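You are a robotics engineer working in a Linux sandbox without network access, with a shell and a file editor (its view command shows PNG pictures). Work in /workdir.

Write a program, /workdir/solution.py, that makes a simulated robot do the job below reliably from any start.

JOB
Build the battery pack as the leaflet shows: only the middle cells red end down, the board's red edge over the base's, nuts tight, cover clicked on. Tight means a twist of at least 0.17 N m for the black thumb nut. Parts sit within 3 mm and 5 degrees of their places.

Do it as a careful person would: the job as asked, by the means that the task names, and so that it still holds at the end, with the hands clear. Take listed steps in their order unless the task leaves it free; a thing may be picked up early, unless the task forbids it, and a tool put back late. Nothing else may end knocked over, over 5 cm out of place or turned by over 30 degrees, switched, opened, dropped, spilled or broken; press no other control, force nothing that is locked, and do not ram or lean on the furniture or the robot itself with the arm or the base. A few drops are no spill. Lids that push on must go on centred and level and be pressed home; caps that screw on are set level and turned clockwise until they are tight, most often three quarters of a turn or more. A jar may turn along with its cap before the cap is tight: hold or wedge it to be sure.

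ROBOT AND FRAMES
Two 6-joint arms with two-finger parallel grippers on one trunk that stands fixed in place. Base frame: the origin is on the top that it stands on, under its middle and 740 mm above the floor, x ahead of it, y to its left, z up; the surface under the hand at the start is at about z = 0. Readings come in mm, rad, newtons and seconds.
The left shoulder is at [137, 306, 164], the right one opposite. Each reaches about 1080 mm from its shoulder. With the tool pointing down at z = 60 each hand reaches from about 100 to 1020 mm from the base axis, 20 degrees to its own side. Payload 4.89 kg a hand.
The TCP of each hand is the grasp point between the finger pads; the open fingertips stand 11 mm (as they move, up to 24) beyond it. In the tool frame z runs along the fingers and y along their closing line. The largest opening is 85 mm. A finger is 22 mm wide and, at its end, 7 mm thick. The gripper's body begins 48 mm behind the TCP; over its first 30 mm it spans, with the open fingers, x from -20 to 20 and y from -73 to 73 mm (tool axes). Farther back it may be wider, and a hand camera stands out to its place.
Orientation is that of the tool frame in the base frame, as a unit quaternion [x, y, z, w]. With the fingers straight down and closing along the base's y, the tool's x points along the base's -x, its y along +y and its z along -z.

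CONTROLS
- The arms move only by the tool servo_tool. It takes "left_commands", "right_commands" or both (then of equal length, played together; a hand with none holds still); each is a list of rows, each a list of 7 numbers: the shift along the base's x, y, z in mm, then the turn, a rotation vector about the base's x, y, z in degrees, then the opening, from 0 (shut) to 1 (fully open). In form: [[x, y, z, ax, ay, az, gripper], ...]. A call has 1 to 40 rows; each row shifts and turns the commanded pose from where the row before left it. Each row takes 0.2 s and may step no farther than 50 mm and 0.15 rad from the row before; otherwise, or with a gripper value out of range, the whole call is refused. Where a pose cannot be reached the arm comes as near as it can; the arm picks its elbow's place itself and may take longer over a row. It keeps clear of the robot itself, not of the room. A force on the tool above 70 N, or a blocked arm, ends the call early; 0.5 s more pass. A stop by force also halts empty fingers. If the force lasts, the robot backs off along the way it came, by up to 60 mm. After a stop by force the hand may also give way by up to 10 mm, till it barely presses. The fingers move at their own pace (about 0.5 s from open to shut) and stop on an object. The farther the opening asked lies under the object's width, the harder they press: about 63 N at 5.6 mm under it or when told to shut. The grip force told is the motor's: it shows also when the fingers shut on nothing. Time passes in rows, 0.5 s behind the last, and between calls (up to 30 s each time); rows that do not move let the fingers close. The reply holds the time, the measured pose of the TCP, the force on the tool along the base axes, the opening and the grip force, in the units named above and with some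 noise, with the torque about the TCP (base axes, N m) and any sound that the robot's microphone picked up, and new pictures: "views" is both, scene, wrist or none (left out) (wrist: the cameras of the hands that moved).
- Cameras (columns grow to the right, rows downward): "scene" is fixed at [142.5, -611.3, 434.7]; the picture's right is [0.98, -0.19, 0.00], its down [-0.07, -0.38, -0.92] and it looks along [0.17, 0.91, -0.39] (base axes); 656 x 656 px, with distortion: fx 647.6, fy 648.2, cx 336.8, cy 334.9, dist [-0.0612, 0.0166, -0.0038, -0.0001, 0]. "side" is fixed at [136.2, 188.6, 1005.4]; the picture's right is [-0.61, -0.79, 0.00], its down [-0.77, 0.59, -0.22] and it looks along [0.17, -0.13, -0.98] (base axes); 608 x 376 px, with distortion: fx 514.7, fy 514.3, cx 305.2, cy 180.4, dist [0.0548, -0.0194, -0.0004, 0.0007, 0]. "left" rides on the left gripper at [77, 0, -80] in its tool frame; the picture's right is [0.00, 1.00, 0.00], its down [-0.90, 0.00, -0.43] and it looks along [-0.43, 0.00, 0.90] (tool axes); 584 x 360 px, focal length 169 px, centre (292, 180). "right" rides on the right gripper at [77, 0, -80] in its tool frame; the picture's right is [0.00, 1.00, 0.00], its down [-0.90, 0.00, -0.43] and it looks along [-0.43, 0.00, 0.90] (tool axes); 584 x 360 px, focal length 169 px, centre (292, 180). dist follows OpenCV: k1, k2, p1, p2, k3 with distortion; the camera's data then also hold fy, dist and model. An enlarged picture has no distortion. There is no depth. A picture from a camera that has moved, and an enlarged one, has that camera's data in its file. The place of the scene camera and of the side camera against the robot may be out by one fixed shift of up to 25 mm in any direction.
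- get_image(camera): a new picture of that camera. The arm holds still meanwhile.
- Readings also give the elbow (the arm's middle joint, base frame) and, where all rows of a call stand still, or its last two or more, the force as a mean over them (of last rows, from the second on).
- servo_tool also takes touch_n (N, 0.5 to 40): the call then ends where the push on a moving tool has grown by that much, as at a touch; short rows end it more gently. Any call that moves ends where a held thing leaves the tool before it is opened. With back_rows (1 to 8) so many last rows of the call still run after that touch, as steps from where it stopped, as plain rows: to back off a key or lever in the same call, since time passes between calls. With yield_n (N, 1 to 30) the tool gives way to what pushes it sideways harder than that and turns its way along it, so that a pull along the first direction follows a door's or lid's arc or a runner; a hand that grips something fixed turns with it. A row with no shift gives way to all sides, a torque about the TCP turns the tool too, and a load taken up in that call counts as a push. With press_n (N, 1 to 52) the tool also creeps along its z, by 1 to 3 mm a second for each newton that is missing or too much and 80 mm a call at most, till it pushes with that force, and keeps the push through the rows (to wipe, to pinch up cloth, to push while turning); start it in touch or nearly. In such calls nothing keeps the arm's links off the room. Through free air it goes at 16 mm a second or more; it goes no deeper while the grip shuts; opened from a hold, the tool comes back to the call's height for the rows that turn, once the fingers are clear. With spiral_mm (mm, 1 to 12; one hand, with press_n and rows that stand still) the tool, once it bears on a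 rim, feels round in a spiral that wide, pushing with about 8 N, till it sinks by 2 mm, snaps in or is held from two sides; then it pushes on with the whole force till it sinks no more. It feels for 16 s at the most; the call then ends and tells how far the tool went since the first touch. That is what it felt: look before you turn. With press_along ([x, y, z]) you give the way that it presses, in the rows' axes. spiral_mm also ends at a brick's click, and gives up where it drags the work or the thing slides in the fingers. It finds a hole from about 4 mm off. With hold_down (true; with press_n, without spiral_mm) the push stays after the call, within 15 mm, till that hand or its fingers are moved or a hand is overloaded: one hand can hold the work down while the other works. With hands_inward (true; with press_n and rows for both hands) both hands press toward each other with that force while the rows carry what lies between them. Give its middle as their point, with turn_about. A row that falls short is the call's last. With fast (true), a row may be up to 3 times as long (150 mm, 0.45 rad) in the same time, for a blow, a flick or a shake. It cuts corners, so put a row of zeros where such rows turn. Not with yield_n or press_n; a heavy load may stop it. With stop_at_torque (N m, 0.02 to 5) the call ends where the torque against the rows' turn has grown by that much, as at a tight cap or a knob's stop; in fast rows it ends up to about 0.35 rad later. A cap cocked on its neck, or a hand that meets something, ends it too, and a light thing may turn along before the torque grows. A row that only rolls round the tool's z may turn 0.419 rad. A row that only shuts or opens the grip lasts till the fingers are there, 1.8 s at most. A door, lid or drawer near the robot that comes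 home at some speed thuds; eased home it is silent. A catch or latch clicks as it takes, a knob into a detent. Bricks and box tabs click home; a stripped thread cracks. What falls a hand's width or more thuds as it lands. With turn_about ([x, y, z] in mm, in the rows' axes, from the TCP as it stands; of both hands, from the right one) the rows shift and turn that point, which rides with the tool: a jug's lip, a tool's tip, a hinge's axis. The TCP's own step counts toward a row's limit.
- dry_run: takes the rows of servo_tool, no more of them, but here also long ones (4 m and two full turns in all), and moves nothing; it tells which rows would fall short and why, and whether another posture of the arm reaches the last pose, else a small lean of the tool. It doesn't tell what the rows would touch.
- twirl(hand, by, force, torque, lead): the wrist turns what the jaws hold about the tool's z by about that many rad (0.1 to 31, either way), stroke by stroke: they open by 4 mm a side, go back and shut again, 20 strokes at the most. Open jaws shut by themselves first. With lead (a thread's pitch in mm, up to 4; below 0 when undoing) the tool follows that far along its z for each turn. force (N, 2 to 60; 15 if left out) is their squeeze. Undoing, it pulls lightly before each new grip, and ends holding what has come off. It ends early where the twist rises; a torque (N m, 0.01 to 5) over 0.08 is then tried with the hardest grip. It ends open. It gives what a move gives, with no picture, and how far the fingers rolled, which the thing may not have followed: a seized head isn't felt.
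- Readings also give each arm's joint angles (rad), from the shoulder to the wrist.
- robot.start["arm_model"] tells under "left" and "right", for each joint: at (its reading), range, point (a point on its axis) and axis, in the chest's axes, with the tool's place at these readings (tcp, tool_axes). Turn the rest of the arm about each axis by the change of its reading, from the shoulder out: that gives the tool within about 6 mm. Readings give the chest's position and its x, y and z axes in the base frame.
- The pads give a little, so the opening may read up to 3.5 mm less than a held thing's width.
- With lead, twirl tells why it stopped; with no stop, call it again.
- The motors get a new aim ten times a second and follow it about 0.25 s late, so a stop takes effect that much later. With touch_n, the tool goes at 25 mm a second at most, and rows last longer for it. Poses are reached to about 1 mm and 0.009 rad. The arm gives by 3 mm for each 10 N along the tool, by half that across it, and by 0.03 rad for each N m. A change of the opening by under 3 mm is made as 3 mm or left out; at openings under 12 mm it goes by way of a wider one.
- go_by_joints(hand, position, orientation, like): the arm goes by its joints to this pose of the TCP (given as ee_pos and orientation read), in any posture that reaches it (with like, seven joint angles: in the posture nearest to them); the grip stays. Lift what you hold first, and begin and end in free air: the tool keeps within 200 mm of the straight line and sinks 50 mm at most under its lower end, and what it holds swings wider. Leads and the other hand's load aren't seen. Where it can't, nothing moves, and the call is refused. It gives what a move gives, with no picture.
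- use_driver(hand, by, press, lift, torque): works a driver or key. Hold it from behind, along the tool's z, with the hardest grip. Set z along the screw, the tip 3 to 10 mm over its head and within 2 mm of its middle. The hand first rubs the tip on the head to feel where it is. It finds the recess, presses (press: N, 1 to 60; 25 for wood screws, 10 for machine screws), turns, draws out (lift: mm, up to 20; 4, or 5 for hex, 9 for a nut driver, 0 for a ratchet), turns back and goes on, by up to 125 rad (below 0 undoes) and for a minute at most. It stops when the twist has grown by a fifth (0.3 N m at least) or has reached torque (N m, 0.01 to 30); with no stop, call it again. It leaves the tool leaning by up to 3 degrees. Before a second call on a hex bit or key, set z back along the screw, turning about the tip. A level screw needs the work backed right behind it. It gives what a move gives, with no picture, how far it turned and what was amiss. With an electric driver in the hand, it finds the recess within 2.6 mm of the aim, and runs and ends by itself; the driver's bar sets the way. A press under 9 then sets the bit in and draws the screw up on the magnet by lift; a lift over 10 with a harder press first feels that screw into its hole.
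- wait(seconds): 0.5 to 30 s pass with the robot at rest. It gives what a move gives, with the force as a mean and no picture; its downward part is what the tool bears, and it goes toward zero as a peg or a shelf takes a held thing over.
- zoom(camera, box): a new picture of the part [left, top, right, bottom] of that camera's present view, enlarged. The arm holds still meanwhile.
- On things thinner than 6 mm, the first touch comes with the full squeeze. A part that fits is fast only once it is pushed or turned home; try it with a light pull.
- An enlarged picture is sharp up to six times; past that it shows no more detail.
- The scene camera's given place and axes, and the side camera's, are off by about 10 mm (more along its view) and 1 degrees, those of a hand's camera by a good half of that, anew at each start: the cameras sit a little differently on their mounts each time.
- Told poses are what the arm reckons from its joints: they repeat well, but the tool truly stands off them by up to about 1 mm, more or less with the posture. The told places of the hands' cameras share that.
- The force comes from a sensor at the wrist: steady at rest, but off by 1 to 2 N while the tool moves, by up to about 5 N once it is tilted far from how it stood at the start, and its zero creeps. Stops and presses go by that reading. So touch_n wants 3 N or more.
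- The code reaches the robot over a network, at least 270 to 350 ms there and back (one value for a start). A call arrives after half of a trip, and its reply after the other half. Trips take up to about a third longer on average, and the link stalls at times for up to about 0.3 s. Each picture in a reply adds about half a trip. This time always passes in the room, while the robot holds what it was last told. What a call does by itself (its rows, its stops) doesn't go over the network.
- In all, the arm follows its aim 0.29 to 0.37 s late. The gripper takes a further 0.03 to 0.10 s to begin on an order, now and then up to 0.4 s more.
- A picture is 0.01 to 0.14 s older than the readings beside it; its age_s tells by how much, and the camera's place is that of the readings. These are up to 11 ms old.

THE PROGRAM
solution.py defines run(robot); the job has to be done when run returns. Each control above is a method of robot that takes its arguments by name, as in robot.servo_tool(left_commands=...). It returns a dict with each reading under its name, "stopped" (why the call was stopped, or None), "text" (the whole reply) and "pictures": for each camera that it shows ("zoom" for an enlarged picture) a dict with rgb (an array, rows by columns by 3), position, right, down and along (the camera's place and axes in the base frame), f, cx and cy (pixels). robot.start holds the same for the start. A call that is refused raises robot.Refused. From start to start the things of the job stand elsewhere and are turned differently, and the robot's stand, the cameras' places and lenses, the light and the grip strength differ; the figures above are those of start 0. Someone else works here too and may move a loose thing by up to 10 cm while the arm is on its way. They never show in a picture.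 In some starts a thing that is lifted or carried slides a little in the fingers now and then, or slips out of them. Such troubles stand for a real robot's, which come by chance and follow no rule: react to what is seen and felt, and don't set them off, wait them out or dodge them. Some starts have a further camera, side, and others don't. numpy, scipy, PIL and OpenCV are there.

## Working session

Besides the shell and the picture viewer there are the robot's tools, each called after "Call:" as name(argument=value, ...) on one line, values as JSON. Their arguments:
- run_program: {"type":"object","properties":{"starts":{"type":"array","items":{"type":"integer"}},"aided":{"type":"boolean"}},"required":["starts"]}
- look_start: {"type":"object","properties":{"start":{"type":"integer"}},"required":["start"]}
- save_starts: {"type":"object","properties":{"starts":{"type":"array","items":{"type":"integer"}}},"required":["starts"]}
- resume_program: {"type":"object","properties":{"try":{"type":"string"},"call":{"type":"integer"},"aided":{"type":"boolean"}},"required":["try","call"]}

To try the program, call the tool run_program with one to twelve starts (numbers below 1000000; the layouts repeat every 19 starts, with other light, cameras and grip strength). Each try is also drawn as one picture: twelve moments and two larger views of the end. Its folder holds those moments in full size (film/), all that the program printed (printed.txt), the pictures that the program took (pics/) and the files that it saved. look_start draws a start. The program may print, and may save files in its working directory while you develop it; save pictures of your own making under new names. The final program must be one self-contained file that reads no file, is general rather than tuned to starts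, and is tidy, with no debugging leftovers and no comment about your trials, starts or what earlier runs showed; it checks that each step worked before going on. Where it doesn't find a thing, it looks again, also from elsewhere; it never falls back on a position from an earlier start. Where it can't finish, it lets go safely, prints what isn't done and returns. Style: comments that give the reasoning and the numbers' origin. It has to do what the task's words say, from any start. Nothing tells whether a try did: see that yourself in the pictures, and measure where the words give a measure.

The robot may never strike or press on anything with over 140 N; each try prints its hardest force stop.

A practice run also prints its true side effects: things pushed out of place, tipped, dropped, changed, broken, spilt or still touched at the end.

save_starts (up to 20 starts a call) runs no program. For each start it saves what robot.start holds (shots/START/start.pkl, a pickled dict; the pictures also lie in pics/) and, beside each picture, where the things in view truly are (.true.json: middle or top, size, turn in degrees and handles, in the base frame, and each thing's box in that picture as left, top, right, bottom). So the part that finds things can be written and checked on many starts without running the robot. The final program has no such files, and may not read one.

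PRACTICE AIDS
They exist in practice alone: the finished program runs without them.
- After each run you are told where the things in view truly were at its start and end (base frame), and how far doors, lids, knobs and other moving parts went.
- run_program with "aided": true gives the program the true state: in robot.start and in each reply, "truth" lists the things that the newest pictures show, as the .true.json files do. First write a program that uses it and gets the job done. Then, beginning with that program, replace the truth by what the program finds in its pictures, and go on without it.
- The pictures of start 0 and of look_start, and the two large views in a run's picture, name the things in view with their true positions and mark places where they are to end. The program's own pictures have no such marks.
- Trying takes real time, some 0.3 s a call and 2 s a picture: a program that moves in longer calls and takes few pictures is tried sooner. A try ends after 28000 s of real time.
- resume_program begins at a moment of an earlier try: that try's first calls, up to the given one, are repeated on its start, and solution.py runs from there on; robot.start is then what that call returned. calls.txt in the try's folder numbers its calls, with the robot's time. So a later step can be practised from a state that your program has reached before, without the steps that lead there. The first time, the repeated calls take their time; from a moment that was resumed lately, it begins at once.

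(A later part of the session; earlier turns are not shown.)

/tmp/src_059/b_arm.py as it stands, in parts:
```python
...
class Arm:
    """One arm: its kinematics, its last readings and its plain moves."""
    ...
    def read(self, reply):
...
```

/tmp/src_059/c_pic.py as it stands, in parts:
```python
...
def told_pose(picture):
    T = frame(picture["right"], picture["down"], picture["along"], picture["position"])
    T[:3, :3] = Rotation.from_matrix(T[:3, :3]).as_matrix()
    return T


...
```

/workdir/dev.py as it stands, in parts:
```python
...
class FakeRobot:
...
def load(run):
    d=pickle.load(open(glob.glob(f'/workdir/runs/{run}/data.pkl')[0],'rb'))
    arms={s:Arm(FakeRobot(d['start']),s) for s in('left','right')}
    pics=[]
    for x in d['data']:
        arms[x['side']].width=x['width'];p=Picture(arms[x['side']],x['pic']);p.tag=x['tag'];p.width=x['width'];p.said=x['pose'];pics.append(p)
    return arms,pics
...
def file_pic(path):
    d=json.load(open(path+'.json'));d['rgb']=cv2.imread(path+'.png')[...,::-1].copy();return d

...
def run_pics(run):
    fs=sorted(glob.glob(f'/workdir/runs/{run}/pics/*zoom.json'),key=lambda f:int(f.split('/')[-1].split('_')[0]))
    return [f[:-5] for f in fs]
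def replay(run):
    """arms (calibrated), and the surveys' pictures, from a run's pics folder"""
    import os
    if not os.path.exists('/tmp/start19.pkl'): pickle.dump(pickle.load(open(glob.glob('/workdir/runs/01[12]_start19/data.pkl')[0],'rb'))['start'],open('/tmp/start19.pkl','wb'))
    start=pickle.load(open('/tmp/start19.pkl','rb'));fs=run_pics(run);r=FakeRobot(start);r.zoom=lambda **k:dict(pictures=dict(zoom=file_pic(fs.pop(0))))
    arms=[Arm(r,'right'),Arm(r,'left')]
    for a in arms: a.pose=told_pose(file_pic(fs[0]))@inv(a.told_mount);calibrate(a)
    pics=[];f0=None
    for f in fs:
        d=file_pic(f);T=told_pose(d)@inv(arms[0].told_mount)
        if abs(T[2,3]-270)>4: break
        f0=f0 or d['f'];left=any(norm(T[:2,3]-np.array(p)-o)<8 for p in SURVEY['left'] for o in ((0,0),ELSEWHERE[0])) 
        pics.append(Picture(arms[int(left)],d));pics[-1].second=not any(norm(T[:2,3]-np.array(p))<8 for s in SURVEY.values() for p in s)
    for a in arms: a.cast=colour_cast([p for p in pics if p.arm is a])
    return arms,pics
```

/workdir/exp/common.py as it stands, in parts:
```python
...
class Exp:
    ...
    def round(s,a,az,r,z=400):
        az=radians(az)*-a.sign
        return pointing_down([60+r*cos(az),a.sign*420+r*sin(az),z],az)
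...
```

View /tmp/m.png

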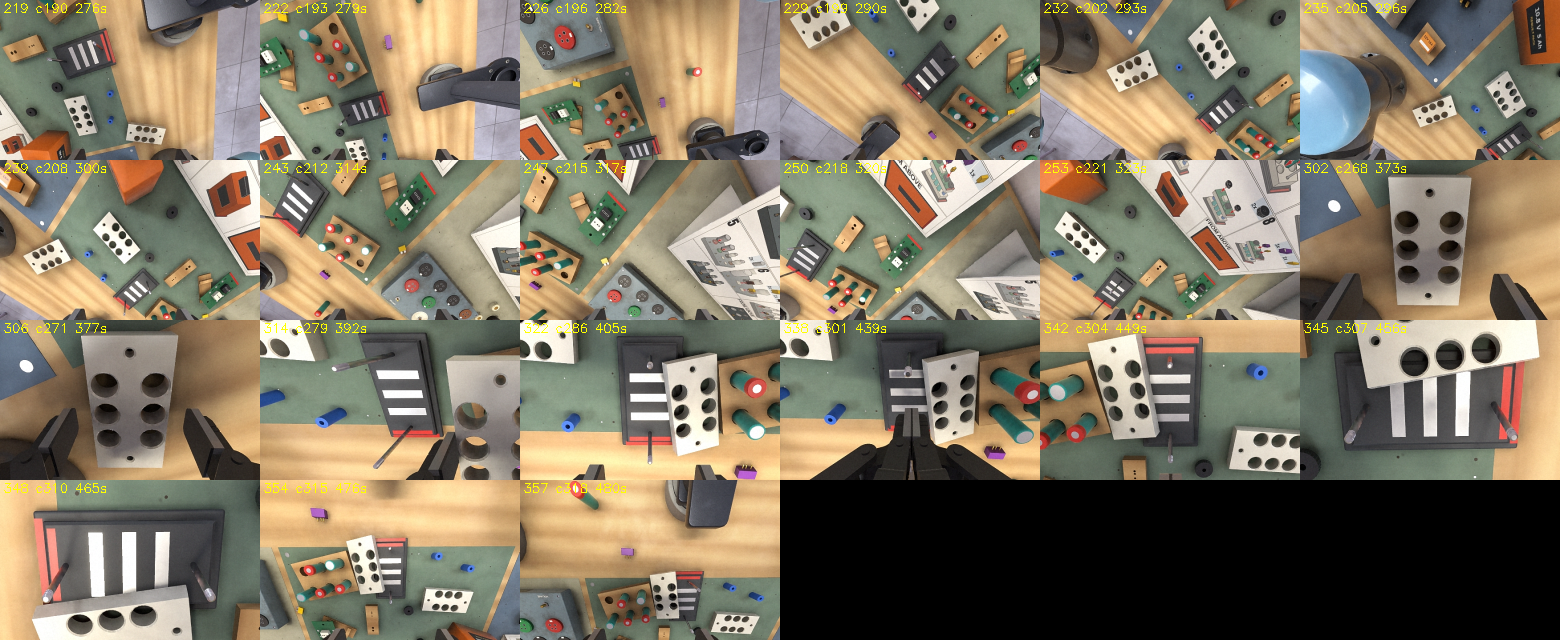

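```bash
cd /workdir && cat > /tmp/c.py <<'EOF'
exec(open('dev.py').read())
run='061_start231'
fs=run_pics(run); zs=[l.split() for l in open(f'runs/{run}/calls.txt') if l.strip().endswith('zoom')]
start=pickle.load(open('/tmp/start19.pkl','rb')); a=Arm(FakeRobot(start),'right')
ims=[]
for f,z in zip(fs,zs):
    if float(z[1])<480: continue
    d=file_pic(f); T=told_pose(d)@inv(a.told_mount)
    if T[2,3]<150:
        print(z[0],z[1],T[:3,3].round(),'z',T[:3,2].round(2),'y',T[:3,1].round(2))
        im=cv2.resize(d['rgb'][...,::-1],(260,160),interpolation=cv2.INTER_AREA); cv2.putText(im,f"c{z[0]}",(3,12),0,.42,(0,255,255),1); ims.append(im)
ims=ims[:48]
while len(ims)%6: ims.append(ims[0]*0)
cv2.imwrite('/tmp/m.png',np.vstack([np.hstack(ims[i:i+6]) for i in range(0,len(ims),6)]))
EOF
python - < /tmp/c.py; sed -n 1,189p src/f_parts.py
```

```text
352 539.6 [158. -65.  87.] z [ 0.41  0.28 -0.87] y [-0.16  0.96  0.24]
356 545.1 [157. -60.  68.] z [ 0.41  0.28 -0.87] y [-0.17  0.96  0.23]
399 624.5 [158. -64.  87.] z [ 0.41  0.28 -0.87] y [ 0.16 -0.96 -0.23]
402 628.3 [158. -60.  69.] z [ 0.41  0.29 -0.86] y [ 0.17 -0.96 -0.24]
453 718.8 [240. -88. 136.] z [-0. -0. -1.] y [ 0.53  0.85 -0.01]
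457 724.6 [240. -88.  99.] z [-0.01  0.   -1.  ] y [0.53 0.85 0.  ]
465 739.2 [150. 270. 130.] z [-0.01 -0.01 -1.  ] y [ 0.5   0.87 -0.01]
472 755.2 [150. 270. 130.] z [ 0. -0. -1.] y [ 0.5   0.87 -0.  ]
483 772.6 [ 248. -129.  136.] z [-0.  0. -1.] y [0.67 0.74 0.  ]
489 781.6 [ 249. -129.   98.] z [-0.  0. -1.] y [ 0.67  0.74 -0.  ]
497 797.4 [230. 271. 130.] z [-0.01  0.01 -1.  ] y [0.5  0.86 0.  ]
504 813.6 [230. 270. 130.] z [ 0. -0. -1.] y [ 0.5   0.86 -0.  ]
511 821.9 [226. -53.  88.] z [-0.    0.23 -0.97] y [-0.16  0.96  0.23]
514 825.9 [226. -47.  63.] z [-0.01  0.24 -0.97] y [-0.17  0.96  0.24]
557 898.5 [251. -49.  87.] z [ 0.3   0.28 -0.91] y [-0.17  0.96  0.23]
561 903.9 [251. -43.  66.] z [ 0.3   0.27 -0.92] y [-0.16  0.96  0.23]
604 984.8 [251. -48.  87.] z [ 0.3   0.28 -0.91] y [ 0.17 -0.96 -0.23]
607 988.5 [252. -44.  69.] z [ 0.3   0.28 -0.91] y [ 0.17 -0.96 -0.23]
656 1088.8 [251. -49.  88.] z [ 0.3   0.27 -0.92] y [-0.17  0.96  0.23]
660 1094.3 [250. -44.  68.] z [ 0.3   0.28 -0.91] y [-0.17  0.96  0.24]
702 1174.3 [252. -49.  89.] z [ 0.3   0.28 -0.91] y [ 0.17 -0.96 -0.24]
705 1178.0 [251. -44.  68.] z [ 0.31  0.27 -0.91] y [ 0.17 -0.96 -0.23]
824 1396.1 [182. 114.  99.] z [ 0.  0. -1.] y [0.15 0.99 0.  ]
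827 1400.4 [182. 114.  58.] z [ 0.  0. -1.] y [0.15 0.99 0.  ]
835 1416.1 [ 430. -270.   99.] z [-0. -0. -1.] y [-0.  1. -0.]
843 1432.8 [ 430. -271.   99.] z [-0.  0. -1.] y [-0.  1.  0.]
852 1445.3 [248. -49.  93.] z [-0.    0.23 -0.97] y [-0.17  0.96  0.23]
855 1449.4 [248. -44.  66.] z [-0.01  0.23 -0.97] y [-0.17  0.96  0.23]
898 1529.0 [250. -49.  94.] z [-0.    0.24 -0.97] y [ 0.17 -0.96 -0.24]
901 1532.9 [248. -44.  67.] z [-0.    0.23 -0.97] y [ 0.17 -0.96 -0.23]
944 1613.2 [215. -55.  90.] z [-0.42  0.14 -0.9 ] y [-0.17  0.96  0.23]
947 1617.0 [215. -50.  68.] z [-0.43  0.14 -0.89] y [-0.17  0.96  0.23]
990 1696.7 [216. -55.  89.] z [-0.42  0.14 -0.9 ] y [ 0.17 -0.96 -0.23]
994 1702.2 [216. -50.  68.] z [-0.41  0.15 -0.9 ] y [ 0.16 -0.96 -0.23]
# ---------------------------------------------------------------------------------------
# The parts. Each one's frame has its origin in the middle of the face that it is seated
# on, z up and x toward the pack's red end.
# ---------------------------------------------------------------------------------------

CELL_PLACES = [(x, y) for x in (-24, 0, 24) for y in (-17.5, 17.5)]
STUDS = (-47, 47)
STUD_TOP = 89


def base_shape():
    shape = Shape(3)
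    shape.box((-69, 69), (-38, 38), (0, 6), "black", 1).box((-61.2, 61.2), (-31.2, 31.2), (6, 13), "black", 1)
    for x in (-24, 0, 24):
        shape.patch((x - 5.1, x + 5.1), (-24.1, 24.1), (13.3, 13.3), Z, None)
    shape.patch((52.8, 58.9), (-27.1, 27.1), (13.3, 13.3), Z, "red")
    shape.patch((62.8, 68.8), (-33.3, 33.3), (6.3, 6.3), Z, "red")
    for x in STUDS:
        shape.cylinder(2.4, (13, STUD_TOP - 3), None, x, rims=())
    return shape


def stud_shape():
    """The last 6 mm of a stud, which end in a short cone."""
    return Shape(0.6, is_round=True).cylinder(2.55, (-6, -1.8), "grey", rims=(1,)).disc(1.5, 0, 0, 0, None)


def holder_shape():
    # The holes' rims show at the foot of their chamfers, 1.1 mm under the faces.
    shape = Shape(3).box((-58, 58), (-29, 29), (0, 18), "white", slack=1.3)
    for z, up in ((16.9, 1), (1.1, -1)):
        for x, y in CELL_PLACES:
            shape.disc(9.35, x, y, z, None, up)
        for x in STUDS:
            shape.disc(2.8, x, 0, z, None, up)
    return shape


def cell_shape():
    shape = Shape(2, is_round=True).cylinder(9, (0, 56.5), "teal", rims=(-1,), rounding=0.8)
    shape.cylinder(9, (56.5, 65), "red", rims=(1,), rounding=0.8)
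    outward = shape.circle(9, 2)
    shape.add_edges(9 * outward + 56.5 * Z, np.cross(Z, outward), outward, outward)
    shape.disc(8.5, 0, 0, 65, "red").disc(4.1, 0, 0, 65, None)
    return shape.disc(8.45, 0, 0, 0, None, -1).disc(7.3, 0, 0, 0, None, -1)


def spacer_shape():
    shape = Shape(1.5, is_round=True).cylinder(7.5, (0, 29), "blue")
    return shape.disc(2.95, 0, 0, 29, None).disc(2.95, 0, 0, 0, None, -1)


def board_shape():
    shape = Shape(2.5).box((-58, 58), (-29, 29), (0, 1.6), "green")
    shape.patch((53, 58), (-27.2, 27.2), (1.7, 1.7), Z, "red")
    for x in STUDS:
        shape.disc(3.3, x, 0, 1.6, None).disc(3.3, x, 0, 0, None, -1)
    for x in (-24, 0, 24):
        shape.patch((x - 5.1, x + 5.1), (-24.1, 24.1), (-0.2, -0.2), -Z, None)
    for x, y in itertools.product((-24, 0, 24), (-22, 22)):
        shape.disc(3, x, y, 1.7, None).patch((x + 8, x + 14), (y - 1.6, y + 1.6), (1.7, 1.7), Z, None)
    shape.box((-27, -5), (-11, 11), (1.6, 13), "white").box((5, 27), (-11, 11), (1.6, 13), "black")
    shape.uncolour(block((-27, 27), (-11, 11), (1.6, 1.6)), 0.1)      # the sockets' undersides
    for y in MODULE_PINS:
        shape.disc(1.3, -16, y, 13, None)
    for y in FUSE_BLADES:
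        shape.patch((14.15, 17.85), (y - 4, y + 4), (13, 13), Z, None)
    return shape


def nut_shape():
    shape = Shape(1.5, is_round=True).cylinder(6, (0, 7), "black", rims=(-1,)).cylinder(12.5, (7, 16), "black")
    return shape.disc(2.8, 0, 0, 16, None).disc(2.8, 0, 0, 0, None, -1)


MODULE_PINS, FUSE_BLADES, PIN_LENGTH = (6, -1.5, -6), (-4.7, 4.7), 7


def module_shape():
    shape = Shape(1.2).box((-7, 7), (-13, 13), (0, 14), "purple", 0.8)
    for y in MODULE_PINS:
        shape.cylinder(0.8, (-PIN_LENGTH, 0), None, 0, y, rims=())
    return shape.patch((-5.9, 5.9), (-11.5, -7.5), (14.15, 14.15), Z, "grey")


def fuse_shape():
    shape = Shape(1).box((-2.75, 2.75), (-9.5, 9.5), (0, 13), "yellow", 0.6)
    for y in FUSE_BLADES:
        shape.box((-0.4, 0.4), (y - 2.6, y + 2.6), (-PIN_LENGTH, 0), None)
    return shape


def cover_shape():
    shape = Shape(4).box((-65, 65), (-35, 35), (0, 111), "orange", 3)
    shape.box((-34, 34), (-7, 7), (111, 131), "grey", 3)
    for side in (-1, 1):
        shape.patch((-42, 42), (side * 35.1, side * 35.1), (41, 80), side * Y, "grey")
    return shape


class Kind:
    """A sort of part.

    paints: the colours by which it is first picked out. rests: the turns from upright in
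    which it is laid out, and falls: those in which it may lie after a fall. symmetry: how
    many turns about its z look alike, 0 for a round part. props: the heights and tilts
    (degrees) at which it may be borne, and play: how far off these it may be."""

    def __init__(self, name, shape, paints, rests, falls, symmetry, props=((0, 0),), play=(0.7, 0.7)):
        self.name, self.shape, self.paints, self.symmetry = name, shape, paints, symmetry
        self.props, self.play, self.usual = props, play, len(rests)
        self.skin = np.vstack([solid.skin(4) for solid in shape.solids])
        self.middle = (self.skin.min(axis=0) + self.skin.max(axis=0)) / 2
        self.radius = norm(self.skin - self.middle, axis=1).max()
        painted = shape.spots[np.isin(shape.colours, paints), 0]
        self.blot = (painted.min(axis=0) + painted.max(axis=0)) / 2 * [symmetry > 0, symmetry > 0, 1]
        self.blot_width = np.sqrt(np.ptp(painted[:, :2], axis=0).prod())
        self.rests = []      # poses on the bench, with the blot of paint over the origin
        for rotvec in rests + falls:
            T = turn(rotvec) @ shift(*-self.blot)
            self.rests.append(shift(z=-apply(T, self.skin)[:, 2].min()) @ T)

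    def ups(self, T):
        """For each rest, the part's direction that then points up; of like ones, the nearest to a pose's."""
        ups, sideways = np.array([rest[2, :3] for rest in self.rests]), T[2, :2]
        if self.symmetry == 0:
            ups[:, :2] = norm(ups[:, :2], axis=1, keepdims=True) * unit(sideways)
        if self.symmetry == 2:
            ups[ups[:, :2] @ sideways < 0, :2] *= -1
        return ups

    def tilt(self, T):
        """The angle by which a pose is off the nearest of the usual rests."""
        return acos(np.clip(max(self.ups(T)[:self.usual] @ T[2, :3]), -1, 1))

    def rested(self, T):
        """The pose with its height and tilt made exactly those of the nearest rest."""
        number, middle = np.argmax(self.ups(T) @ T[2, :3]), apply(T, self.middle)
        heights = apply(self.rests[number], self.middle)[2] + np.array(self.props)[:, 0] * (number < self.usual)
        middle[2] = heights[np.argmin(abs(heights - middle[2]))]
        return placed(swing(T[:3, :3] @ self.ups(T)[number], Z) @ T, middle) @ shift(*-self.middle)

    def askew(self, T):
        """Whether a pose is none of the rests, so that the part has to lie on something."""
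        distance, angle = apart(*(pose @ shift(*self.middle) for pose in (T, self.rested(T))))
        return distance > self.play[0] + 1.5 or angle > radians(2 * self.play[1] + 4)

    def settled(self, T):
        """A measured pose, made more exact by what is known of the rests. A round part's y is made level."""
        if not self.symmetry and abs(T[2, 2]) < 0.99:
            T = T @ turn(Z * atan2(T[2, 1], T[2, 0]))
        return T if self.play[0] > 1 or self.askew(T) else self.rested(T)

    def lookalikes(self, T):
        """The pose with the part's ends swapped, if only paint or small pins tell them apart."""
        if self is CELL:
            return [T @ shift(z=2 * self.middle[2]) @ turn(Y * pi)]
        return [T @ turn(Z * pi)] if self in (BOARD, MODULE) else []

    def spun_like(self, T, other):
        """Of the poses that look just as T does, the one nearest to another."""
        if not self.symmetry:
            return placed(swing(other[:3, 2], T[:3, 2]) @ other, T[:3, 3])
        spins = [T @ turn(Z * 2 * pi * i / self.symmetry) for i in range(self.symmetry)]
        return min(spins, key=lambda spin: angle_between(spin, other))

    def yaws(self, rest, count):
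        """Turns about the vertical, 1/count of a round apart, without those that look alike."""
        repeats = (self.symmetry or count) if abs(rest[2, 2]) > 0.9 else 1
        return np.arange(max(1, count // repeats)) * 2 * pi / count


UPRIGHT, OVER, LYING, ON_SIDE = 0 * X, pi * X, pi / 2 * Y, pi / 2 * X
BASE = Kind("base", base_shape(), ["red"], [UPRIGHT], [], 1)
STUD = Kind("stud", stud_shape(), ["grey"], [UPRIGHT], [], 0)
HOLDER = Kind("holder", holder_shape(), ["white"], [UPRIGHT], [ON_SIDE], 2)
# Cells stand on the bench or 6 mm higher in their rack; the board may lean on its cradle.
CELL = Kind("cell", cell_shape(), ["teal", "red"], [UPRIGHT, OVER], [LYING], 0, [(0, 0), (6, 0)])
SPACER = Kind("spacer", spacer_shape(), ["blue"], [UPRIGHT], [LYING], 0)
BOARD = Kind("board", board_shape(), ["green"], [UPRIGHT], [OVER], 1, [(0, 0), (14, 0), (11, 10), (11, -10)], (6, 8))
NUT = Kind("nut", nut_shape(), ["black"], [UPRIGHT], [OVER, LYING, radians(47) * Y], 0)      # on hub and rim
MODULE = Kind("module", module_shape(), ["purple"], [LYING, -LYING],
              [OVER, ON_SIDE, -ON_SIDE, LYING / 2, -LYING / 2], 1)
FUSE = Kind("fuse", fuse_shape(), ["yellow"], [LYING], [OVER, ON_SIDE], 2)
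COVER = Kind("cover", cover_shape(), ["orange"], [UPRIGHT, ON_SIDE], [LYING], 2)
PLUGS = MODULE, FUSE
NEEDED = {COVER: 1, BOARD: 1, HOLDER: 2, CELL: 6, BASE: 1, SPACER: 2, MODULE: 1, FUSE: 1, NUT: 2}
```

View /tmp/m.png

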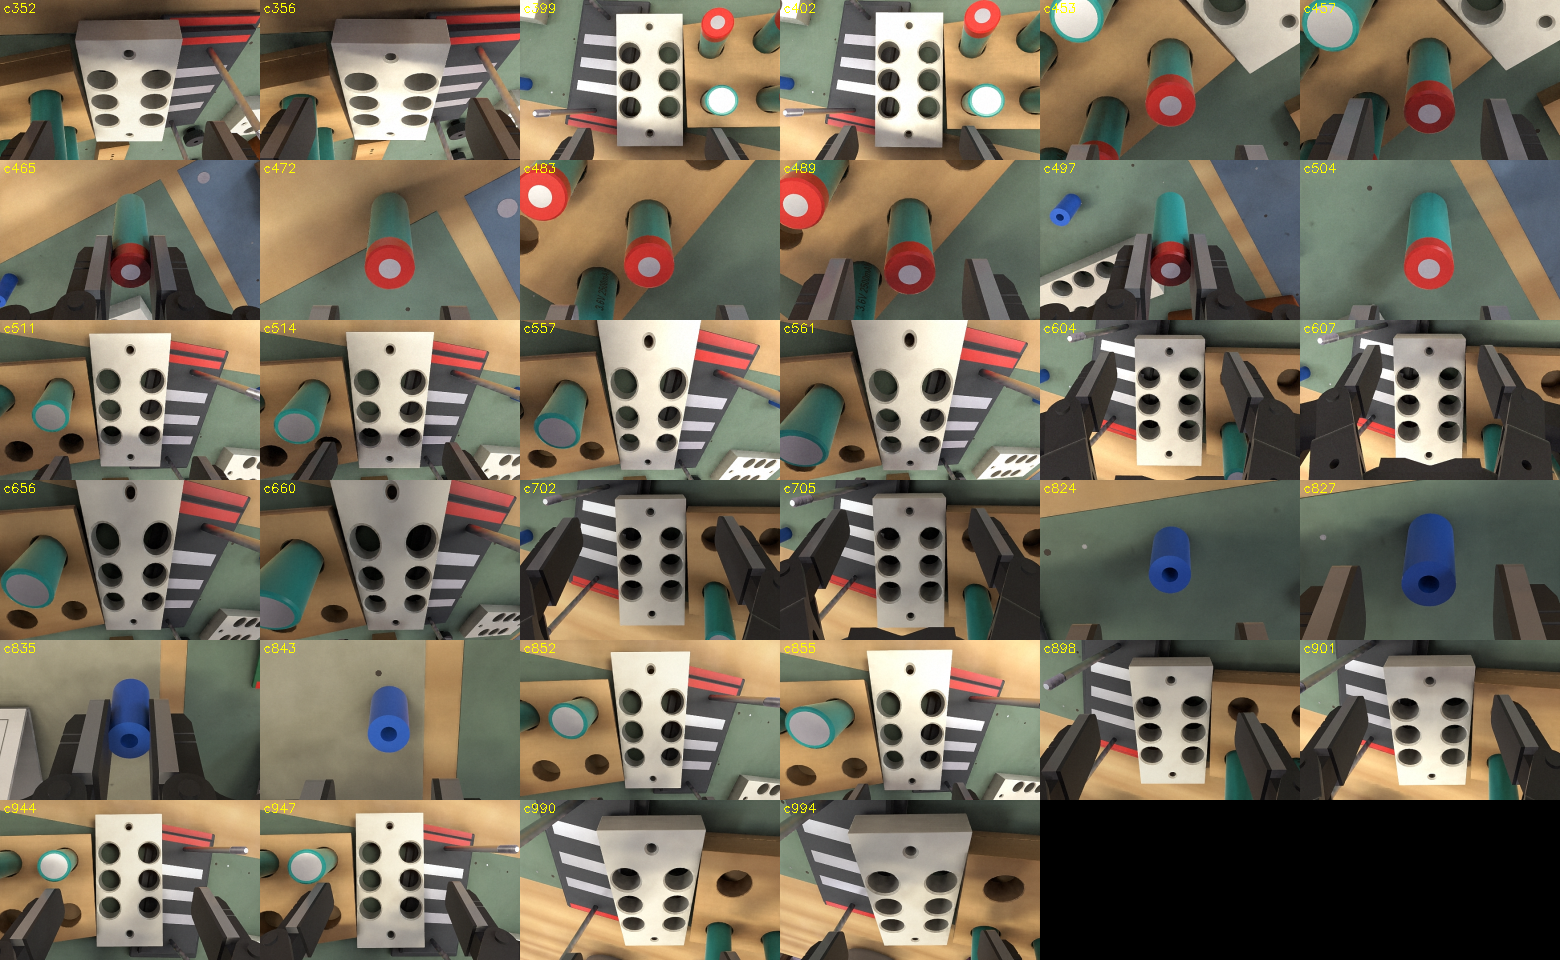

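```bash
cd /workdir && for n in 1172 1174 1238 1240 1297 1299 1354 1356 1409 1411 1462 1464 1513 1515; do grep "^$n " runs/059_start220/log.txt | cut -c1-330; done; grep -l "drawn out" runs/*/printed.txt; cat src/d_zhand.py; sed -n 1,108p src/h_plan.py
```

```text
1172 2170s w2915 servo_tool {'left_commands': '3 rows sum [  0.     0.   -10.45  -0.    -0.     0.  ] g46.0'} => left_ee_pos: [378.8, 14.4, 40.7] | left_wrist_force: [1.3, -0.8, -0.2] | left_moment: [0.11, 0.12, 0.09] | left_grip_width: 46.4
1174 2174s w2918 servo_tool {'left_commands': '7 rows sum [  0.    -0.   -13.84  -0.    -0.     0.  ] g46.0', 'touch_n': 6} => left_ee_pos: [378.7, 14.9, 28.7] | left_wrist_force: [1.2, -0.7, -0.4] | left_moment: [0.12, 0.12, 0.1] | left_grip_width: 46.4 | stopped in row 6 (left hand): the force on the tool changed by as much as
1238 2288s w3012 servo_tool {'right_commands': '3 rows sum [ 0.    0.   -8.25 -0.    0.    0.  ] g46.0'} => right_ee_pos: [379.1, 14.6, 40.8] | right_wrist_force: [2.4, -5.3, -3.5] | right_moment: [0.77, 0.36, 0.0] | right_grip_width: 46.0
1240 2291s w3015 servo_tool {'right_commands': '7 rows sum [  0.     0.   -13.84  -0.     0.     0.  ] g46.0', 'touch_n': 6} => right_ee_pos: [379.0, 14.6, 28.8] | right_wrist_force: [2.8, -5.0, -2.2] | right_moment: [0.72, 0.38, -0.02] | right_grip_width: 46.0 | stopped in row 7 (right hand): the force on the tool changed by as
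1297 2449s w3180 servo_tool {'right_commands': '3 rows sum [ 0.    0.   -8.99 -0.   -0.    0.  ] g46.0'} => right_ee_pos: [367.8, 31.1, 40.5] | right_wrist_force: [-0.3, -0.2, -0.9] | right_moment: [0.04, -0.09, -0.01] | right_grip_width: 46.8
1299 2452s w3183 servo_tool {'right_commands': '7 rows sum [  0.     0.   -14.85  -0.    -0.     0.  ] g46.0', 'touch_n': 6} => right_ee_pos: [368.3, 31.3, 27.6] | right_wrist_force: [-0.4, 0.1, -0.6] | right_moment: [0.03, -0.1, 0.04] | right_grip_width: 46.8 | stopped in row 7 (right hand): the force on the tool changed by as 
1354 2610s w3343 servo_tool {'right_commands': '3 rows sum [ 0.    0.   -9.99  0.   -0.    0.  ] g46.0'} => right_ee_pos: [367.9, 29.9, 39.9] | right_wrist_force: [-0.3, 0.3, -1.6] | right_moment: [-0.01, -0.08, 0.02] | right_grip_width: 46.0
1356 2614s w3345 servo_tool {'right_commands': '7 rows sum [  0.     0.   -14.85   0.    -0.     0.  ] g46.0', 'touch_n': 6} => right_ee_pos: [368.3, 30.2, 27.7] | right_wrist_force: [-0.1, 0.3, -1.2] | right_moment: [-0.02, -0.06, 0.02] | right_grip_width: 46.0 | stopped in row 6 (right hand): the force on the tool changed by a
1409 2767s w3504 servo_tool {'right_commands': '3 rows sum [  0.     0.   -10.07  -0.     0.     0.  ] g46.0'} => right_ee_pos: [367.9, 31.0, 42.4] | right_wrist_force: [-1.2, 1.0, -0.5] | right_moment: [-0.13, -0.23, 0.01] | right_grip_width: 46.0
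1411 2770s w3506 servo_tool {'right_commands': '7 rows sum [  0.   0. -15.  -0.   0.   0.] g46.0', 'touch_n': 6} => right_ee_pos: [368.2, 31.4, 30.2] | right_wrist_force: [-1.5, 1.0, 0.2] | right_moment: [-0.12, -0.21, 0.01] | right_grip_width: 46.0 | stopped in row 7 (right hand): the force on the tool changed by as much as was
1462 2930s w3679 servo_tool {'right_commands': '3 rows sum [  0.     0.   -10.47  -0.     0.    -0.  ] g46.0'} => right_ee_pos: [367.4, 30.9, 41.8] | right_wrist_force: [-1.0, 1.2, 0.0] | right_moment: [-0.13, -0.2, -0.01] | right_grip_width: 46.0
1464 2934s w3682 servo_tool {'right_commands': '7 rows sum [  0.   0. -15.  -0.   0.  -0.] g46.0', 'touch_n': 6} => right_ee_pos: [367.7, 31.4, 30.1] | right_wrist_force: [-1.2, 1.2, 0.6] | right_moment: [-0.11, -0.18, 0.0] | right_grip_width: 46.0 | stopped in row 7 (right hand): the force on the tool changed by as much as was 
1513 3103s w3869 servo_tool {'right_commands': '3 rows sum [ 0.    0.   -9.91 -0.   -0.   -0.  ] g46.0'} => right_ee_pos: [368.0, 29.7, 42.1] | right_wrist_force: [1.5, -1.7, -2.3] | right_moment: [0.32, 0.21, 0.05] | right_grip_width: 45.6
1515 3106s w3871 servo_tool {'right_commands': '7 rows sum [  0.   0. -15.  -0.  -0.  -0.] g46.0', 'touch_n': 6} => right_ee_pos: [368.4, 29.7, 29.9] | right_wrist_force: [1.7, -2.0, -1.3] | right_moment: [0.3, 0.15, 0.06] | right_grip_width: 45.6 | stopped in row 7 (right hand): the force on the tool changed by as much as was a
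runs/059_start220/printed.txt
runs/061_start231/printed.txt
# ---------------------------------------------------------------------------------------
# The gripper, in the tool frame
# ---------------------------------------------------------------------------------------

def fingertip(opening):
    """How far the fingertips stand beyond the TCP. They swing on links of 57 mm, which
    gives the stated 11 mm when open and about 24 mm when nearly shut."""
    return (57.15 ** 2 - (opening / 2 - 5) ** 2) ** 0.5 - 32.5


def link(a, b, half_width, half_thickness):
    """A box between two (y, z) points of the tool frame."""
    a, b = np.r_[0, a], np.r_[0, b]
    along = unit(b - a)
    return Solid(frame(X, np.cross(along, X), along, (a + b) / 2),
                 [half_width, half_thickness, norm(b - a) / 2 + half_thickness])


def finger_solids(opening):
    """The pads, their backing and the links, in the tool frame."""
    tip, inner, solids = fingertip(opening), opening / 2, []
    for s in (-1, 1):
        solids += [block((-11, 11), (s * inner, s * (inner + 7)), (tip - 38, tip)),
                   block((-8, 8), (s * (inner + 7), s * (inner + 13.5)), (tip - 38, tip - 6.5)),
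                   link((s * (inner + 8), tip - 45), (s * (inner + 26), tip - 51), 14, 7),
                   link((s * (inner + 26), tip - 51), (s * (56 + opening / 8), tip - 88 - opening / 7), 14, 8),
                   link((s * (inner + 8), tip - 45), (s * 13, -78), 19, 6.5)]
    return solids


def open_pads():
    """The edges of the fully open pads that the hand's own camera sees, in the tool frame:
    22 mm wide, 37.4 long and 6.7 thick, of which 1.6 are rubber, with corners rounded by 5."""
    shape, facing = Shape(1), unit(X - Z)
    for s in (-1, 1):
        for x, y in ((10.9, 44.07), (10.9, 49.2), (-10.9, 42.5)):
            shape.line((x, s * y, -25.4), (x, s * y, 6), facing)
        shape.line((-6, s * 42.5, 11), (6, s * 42.5, 11), facing)
        shape.line((-10, s * 42.5, -26.4), (10, s * 42.5, -26.4), facing)
        shape.line((10.9, s * 44, -26.4), (10.9, s * 48.5, -26.4), facing)
    return shape


CAMERA = np.array([77, 0, -80])
PALM = block((-20, 20), (-40, 40), (-105, -48))
HAND_BODY = [PALM, rod(39, (-200, -98)), block((-57, -28), (-19, 19), (-117, -70)),
             block((66, 103), (-14, 14), (-112, -74)), block((35, 75), (-6, 6), (-124, -92))]


# ---------------------------------------------------------------------------------------
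# Grasps
# ---------------------------------------------------------------------------------------

class Grasp:
    """A way to hold a part.

    tips: the point between the fingertips, in the part's frame. The fingers point along
    -up, leaning by so many degrees about the line along which they close. A part is seated
    only from a firm grasp; the others serve to stand it up or to get it out of a corner."""

    def __init__(self, tips, closing, width, lean, up, firm, flip):
        along = apply(turn(closing * radians(lean)), -up)
        closing = -closing if flip else closing
        self.T = frame(np.cross(closing, along), closing, along, tips) @ shift(z=-fingertip(width))
        self.width, self.lean, self.firm = width, abs(lean), firm


def grasps(tips, closing, width, leans=(0,), up=Z, firm=True):
    return [Grasp(tips, closing, width, lean, up, firm, flip) for lean in leans for flip in (False, True)]


def plug_grasps(low, width, firm, others):
    """Grasps for a flat plug that lies on either side. With the fingers leaning, a quarter
    turn brings its pins down. low: the x of the pads' corner next to the bench. The other
    two give the z of the fingertips' middle for each lean."""
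    return [grasp for lean, z in {**firm, **others}.items() for side in (-1, 1)
            for grasp in grasps((side * (low + 11 * abs(cos(radians(lean)))), 0, z), Y, width, [side * lean],
                                firm=lean in firm)]


GRASPS = {
    BASE: grasps((0, 0, 7.5), Y, 62.4),
    HOLDER: [grasp for x in (0, -20, 20) for grasp in grasps((x, 0, 4), Y, 58)]
    + grasps((0, 0, 7), Y, 58, [25], firm=False) + grasps((42, 0, 7), Y, 58, (0, 25, -25), firm=False),
    # Only 15 mm of a cell: the inner finger has to fit between the two rows of cells.
    CELL: [grasp for z, up in ((50, Z), (15, -Z)) for grasp in grasps((0, 0, z), Y, 18, up=up)
           + grasps((0, 0, z - 4 * up[2]), Y, 18, (45, 30, 60), up, firm=False)],
    SPACER: grasps((0, 0, 17), Y, 15) + grasps((1.5, 0, 15), Y, 15, (45, 25), firm=False),
    # The board is thin, so it is held by its two sockets.
    BOARD: grasps((0, 0, 3.8), Y, 22) + grasps((0, 0, 6.5), Y, 22, (-20, 20), firm=False),
    NUT: grasps((0, 0, 8.5), Y, 25) + grasps((-2, 0, 8.5), Y, 25, (20, 35), firm=False),
    MODULE: (plug_grasps(-4.5, 26, {45: 3.2, 35: 4.7, 55: 2}, {90: 7, 72: 5, 108: 9, 130: 11, 135: 5.5})
             + grasps((0, 0, 4), Y, 26)),
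    FUSE: plug_grasps(-2, 19, {35: 3.2, 45: 3.7, 55: 4.4}, {90: 6, 72: 2, 108: 11, 130: 12}) + grasps((0, 0, 4), Y, 19),
    # A cover that lies on its side is taken by the ends of its handle.
    COVER: grasps((0, 0, 113.5), Y, 14) + grasps((0, 0, 117), Y, 14, (-25, 25), firm=False) + [
        grasp for lean in (45, 60, 75, 90) for side in (-1, 1)
        for grasp in grasps((0, side * (90 - lean) / 15, 117 + lean / 10), X, 68, [side * lean], firm=False)],
}


# Where else a part can be pinched, however it lies: a point in it, the closing line and the width.
HOLDS = {
    HOLDER: [((x, 0, 9), Y, 58) for x in (0, -45, 45)] + [((0, y, 9), Z, 18) for y in (-17, 17)],
    CELL: [((0, 0, z), Y, 18) for z in (32.5, 10, 55)] + [((0, 0, 32.5), Z, 65)],
    SPACER: [((0, 0, 14.5), Y, 15), ((0, 0, 14.5), Z, 29)],
    BOARD: [((x, 0, 0.8), Y, 58) for x in (-45, 45)],
    NUT: [((0, 0, 11.5), Y, 25), ((0, 0, 8), Z, 16)],
    MODULE: [((0, 0, 7), Y, 26), ((0, 0, 7), X, 14), ((0, 0, 3.5), Z, 21)],
    FUSE: [((0, 0, 6.5), Y, 19), ((0, 0, 3), Z, 20)],
    COVER: [((0, 0, 123), Y, 14), ((0, 0, 123), X, 68)] + [((x, 0, 55), Y, 70) for x in (-52, 52)],
}


def makeshift_grasps(part):
    """Grasps for a part just as it lies, each with the depth by which the pads reach past the hold.

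    The lowest corner of the pads goes down as far as there is room, by 9 mm at most."""
    vertical = part.pose[2, :3]
    for point, line, width in HOLDS.get(part.kind, ()):
        for spin in np.arange(6 if line is Y and not part.kind.symmetry else 1) * pi / 6:
            closing = apply(turn(Z * spin), line)
            slope = closing @ vertical
            up = unit(vertical - slope * closing)
            room = apply(part.pose, point)[2] - part.floor - abs(slope) * (width / 2 + 10) - 0.8
            for lean in (0, 20, -20, 40, -40, 55, -55) if abs(slope) < 0.9 else ():
                along = apply(turn(closing * radians(lean)), -up)
                depth = min(9, room / (cos(radians(lean)) + sin(radians(abs(lean)))))
                tips = point + depth * along + (11 - depth) * np.sign(lean) * np.cross(closing, along)
                for grasp in grasps(tips, closing, width, [lean], up, False) if depth > 1.2 else ():
                    if part.distance(apply(part.pose @ grasp.T, hand_skin(width + 3, 2.5))).min() > 0.5:
                        yield grasp, depth


def twins(kind):
    """The moves of a part that leave it as it was. A spacer has two like ends."""
    count = kind.symmetry or 12
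    spins = [turn(Z * 2 * pi * i / count) for i in range(count)]
    if kind is SPACER:
        spins += [shift(z=2 * kind.middle[2]) @ turn(Y * pi) @ T for T in spins]
    return spins


def way_up(tool):
    """The shift that raises a hand by 1 mm within the plane of its pads."""
    closing = tool[:3, 1]
    return (Z - closing[2] * closing) / (1 - closing[2] ** 2)


@lru_cache(64)
def hand_skin(opening, step):
    """Points on the gripper, closest together on the pads."""
    fingers = finger_solids(opening)
    pads = fingers[0:2] + fingers[5:7]
    return np.vstack([solid.skin(step if solid in pads else 1.5 * step) for solid in fingers]
                     + [solid.skin(3 * step) for solid in HAND_BODY])
```

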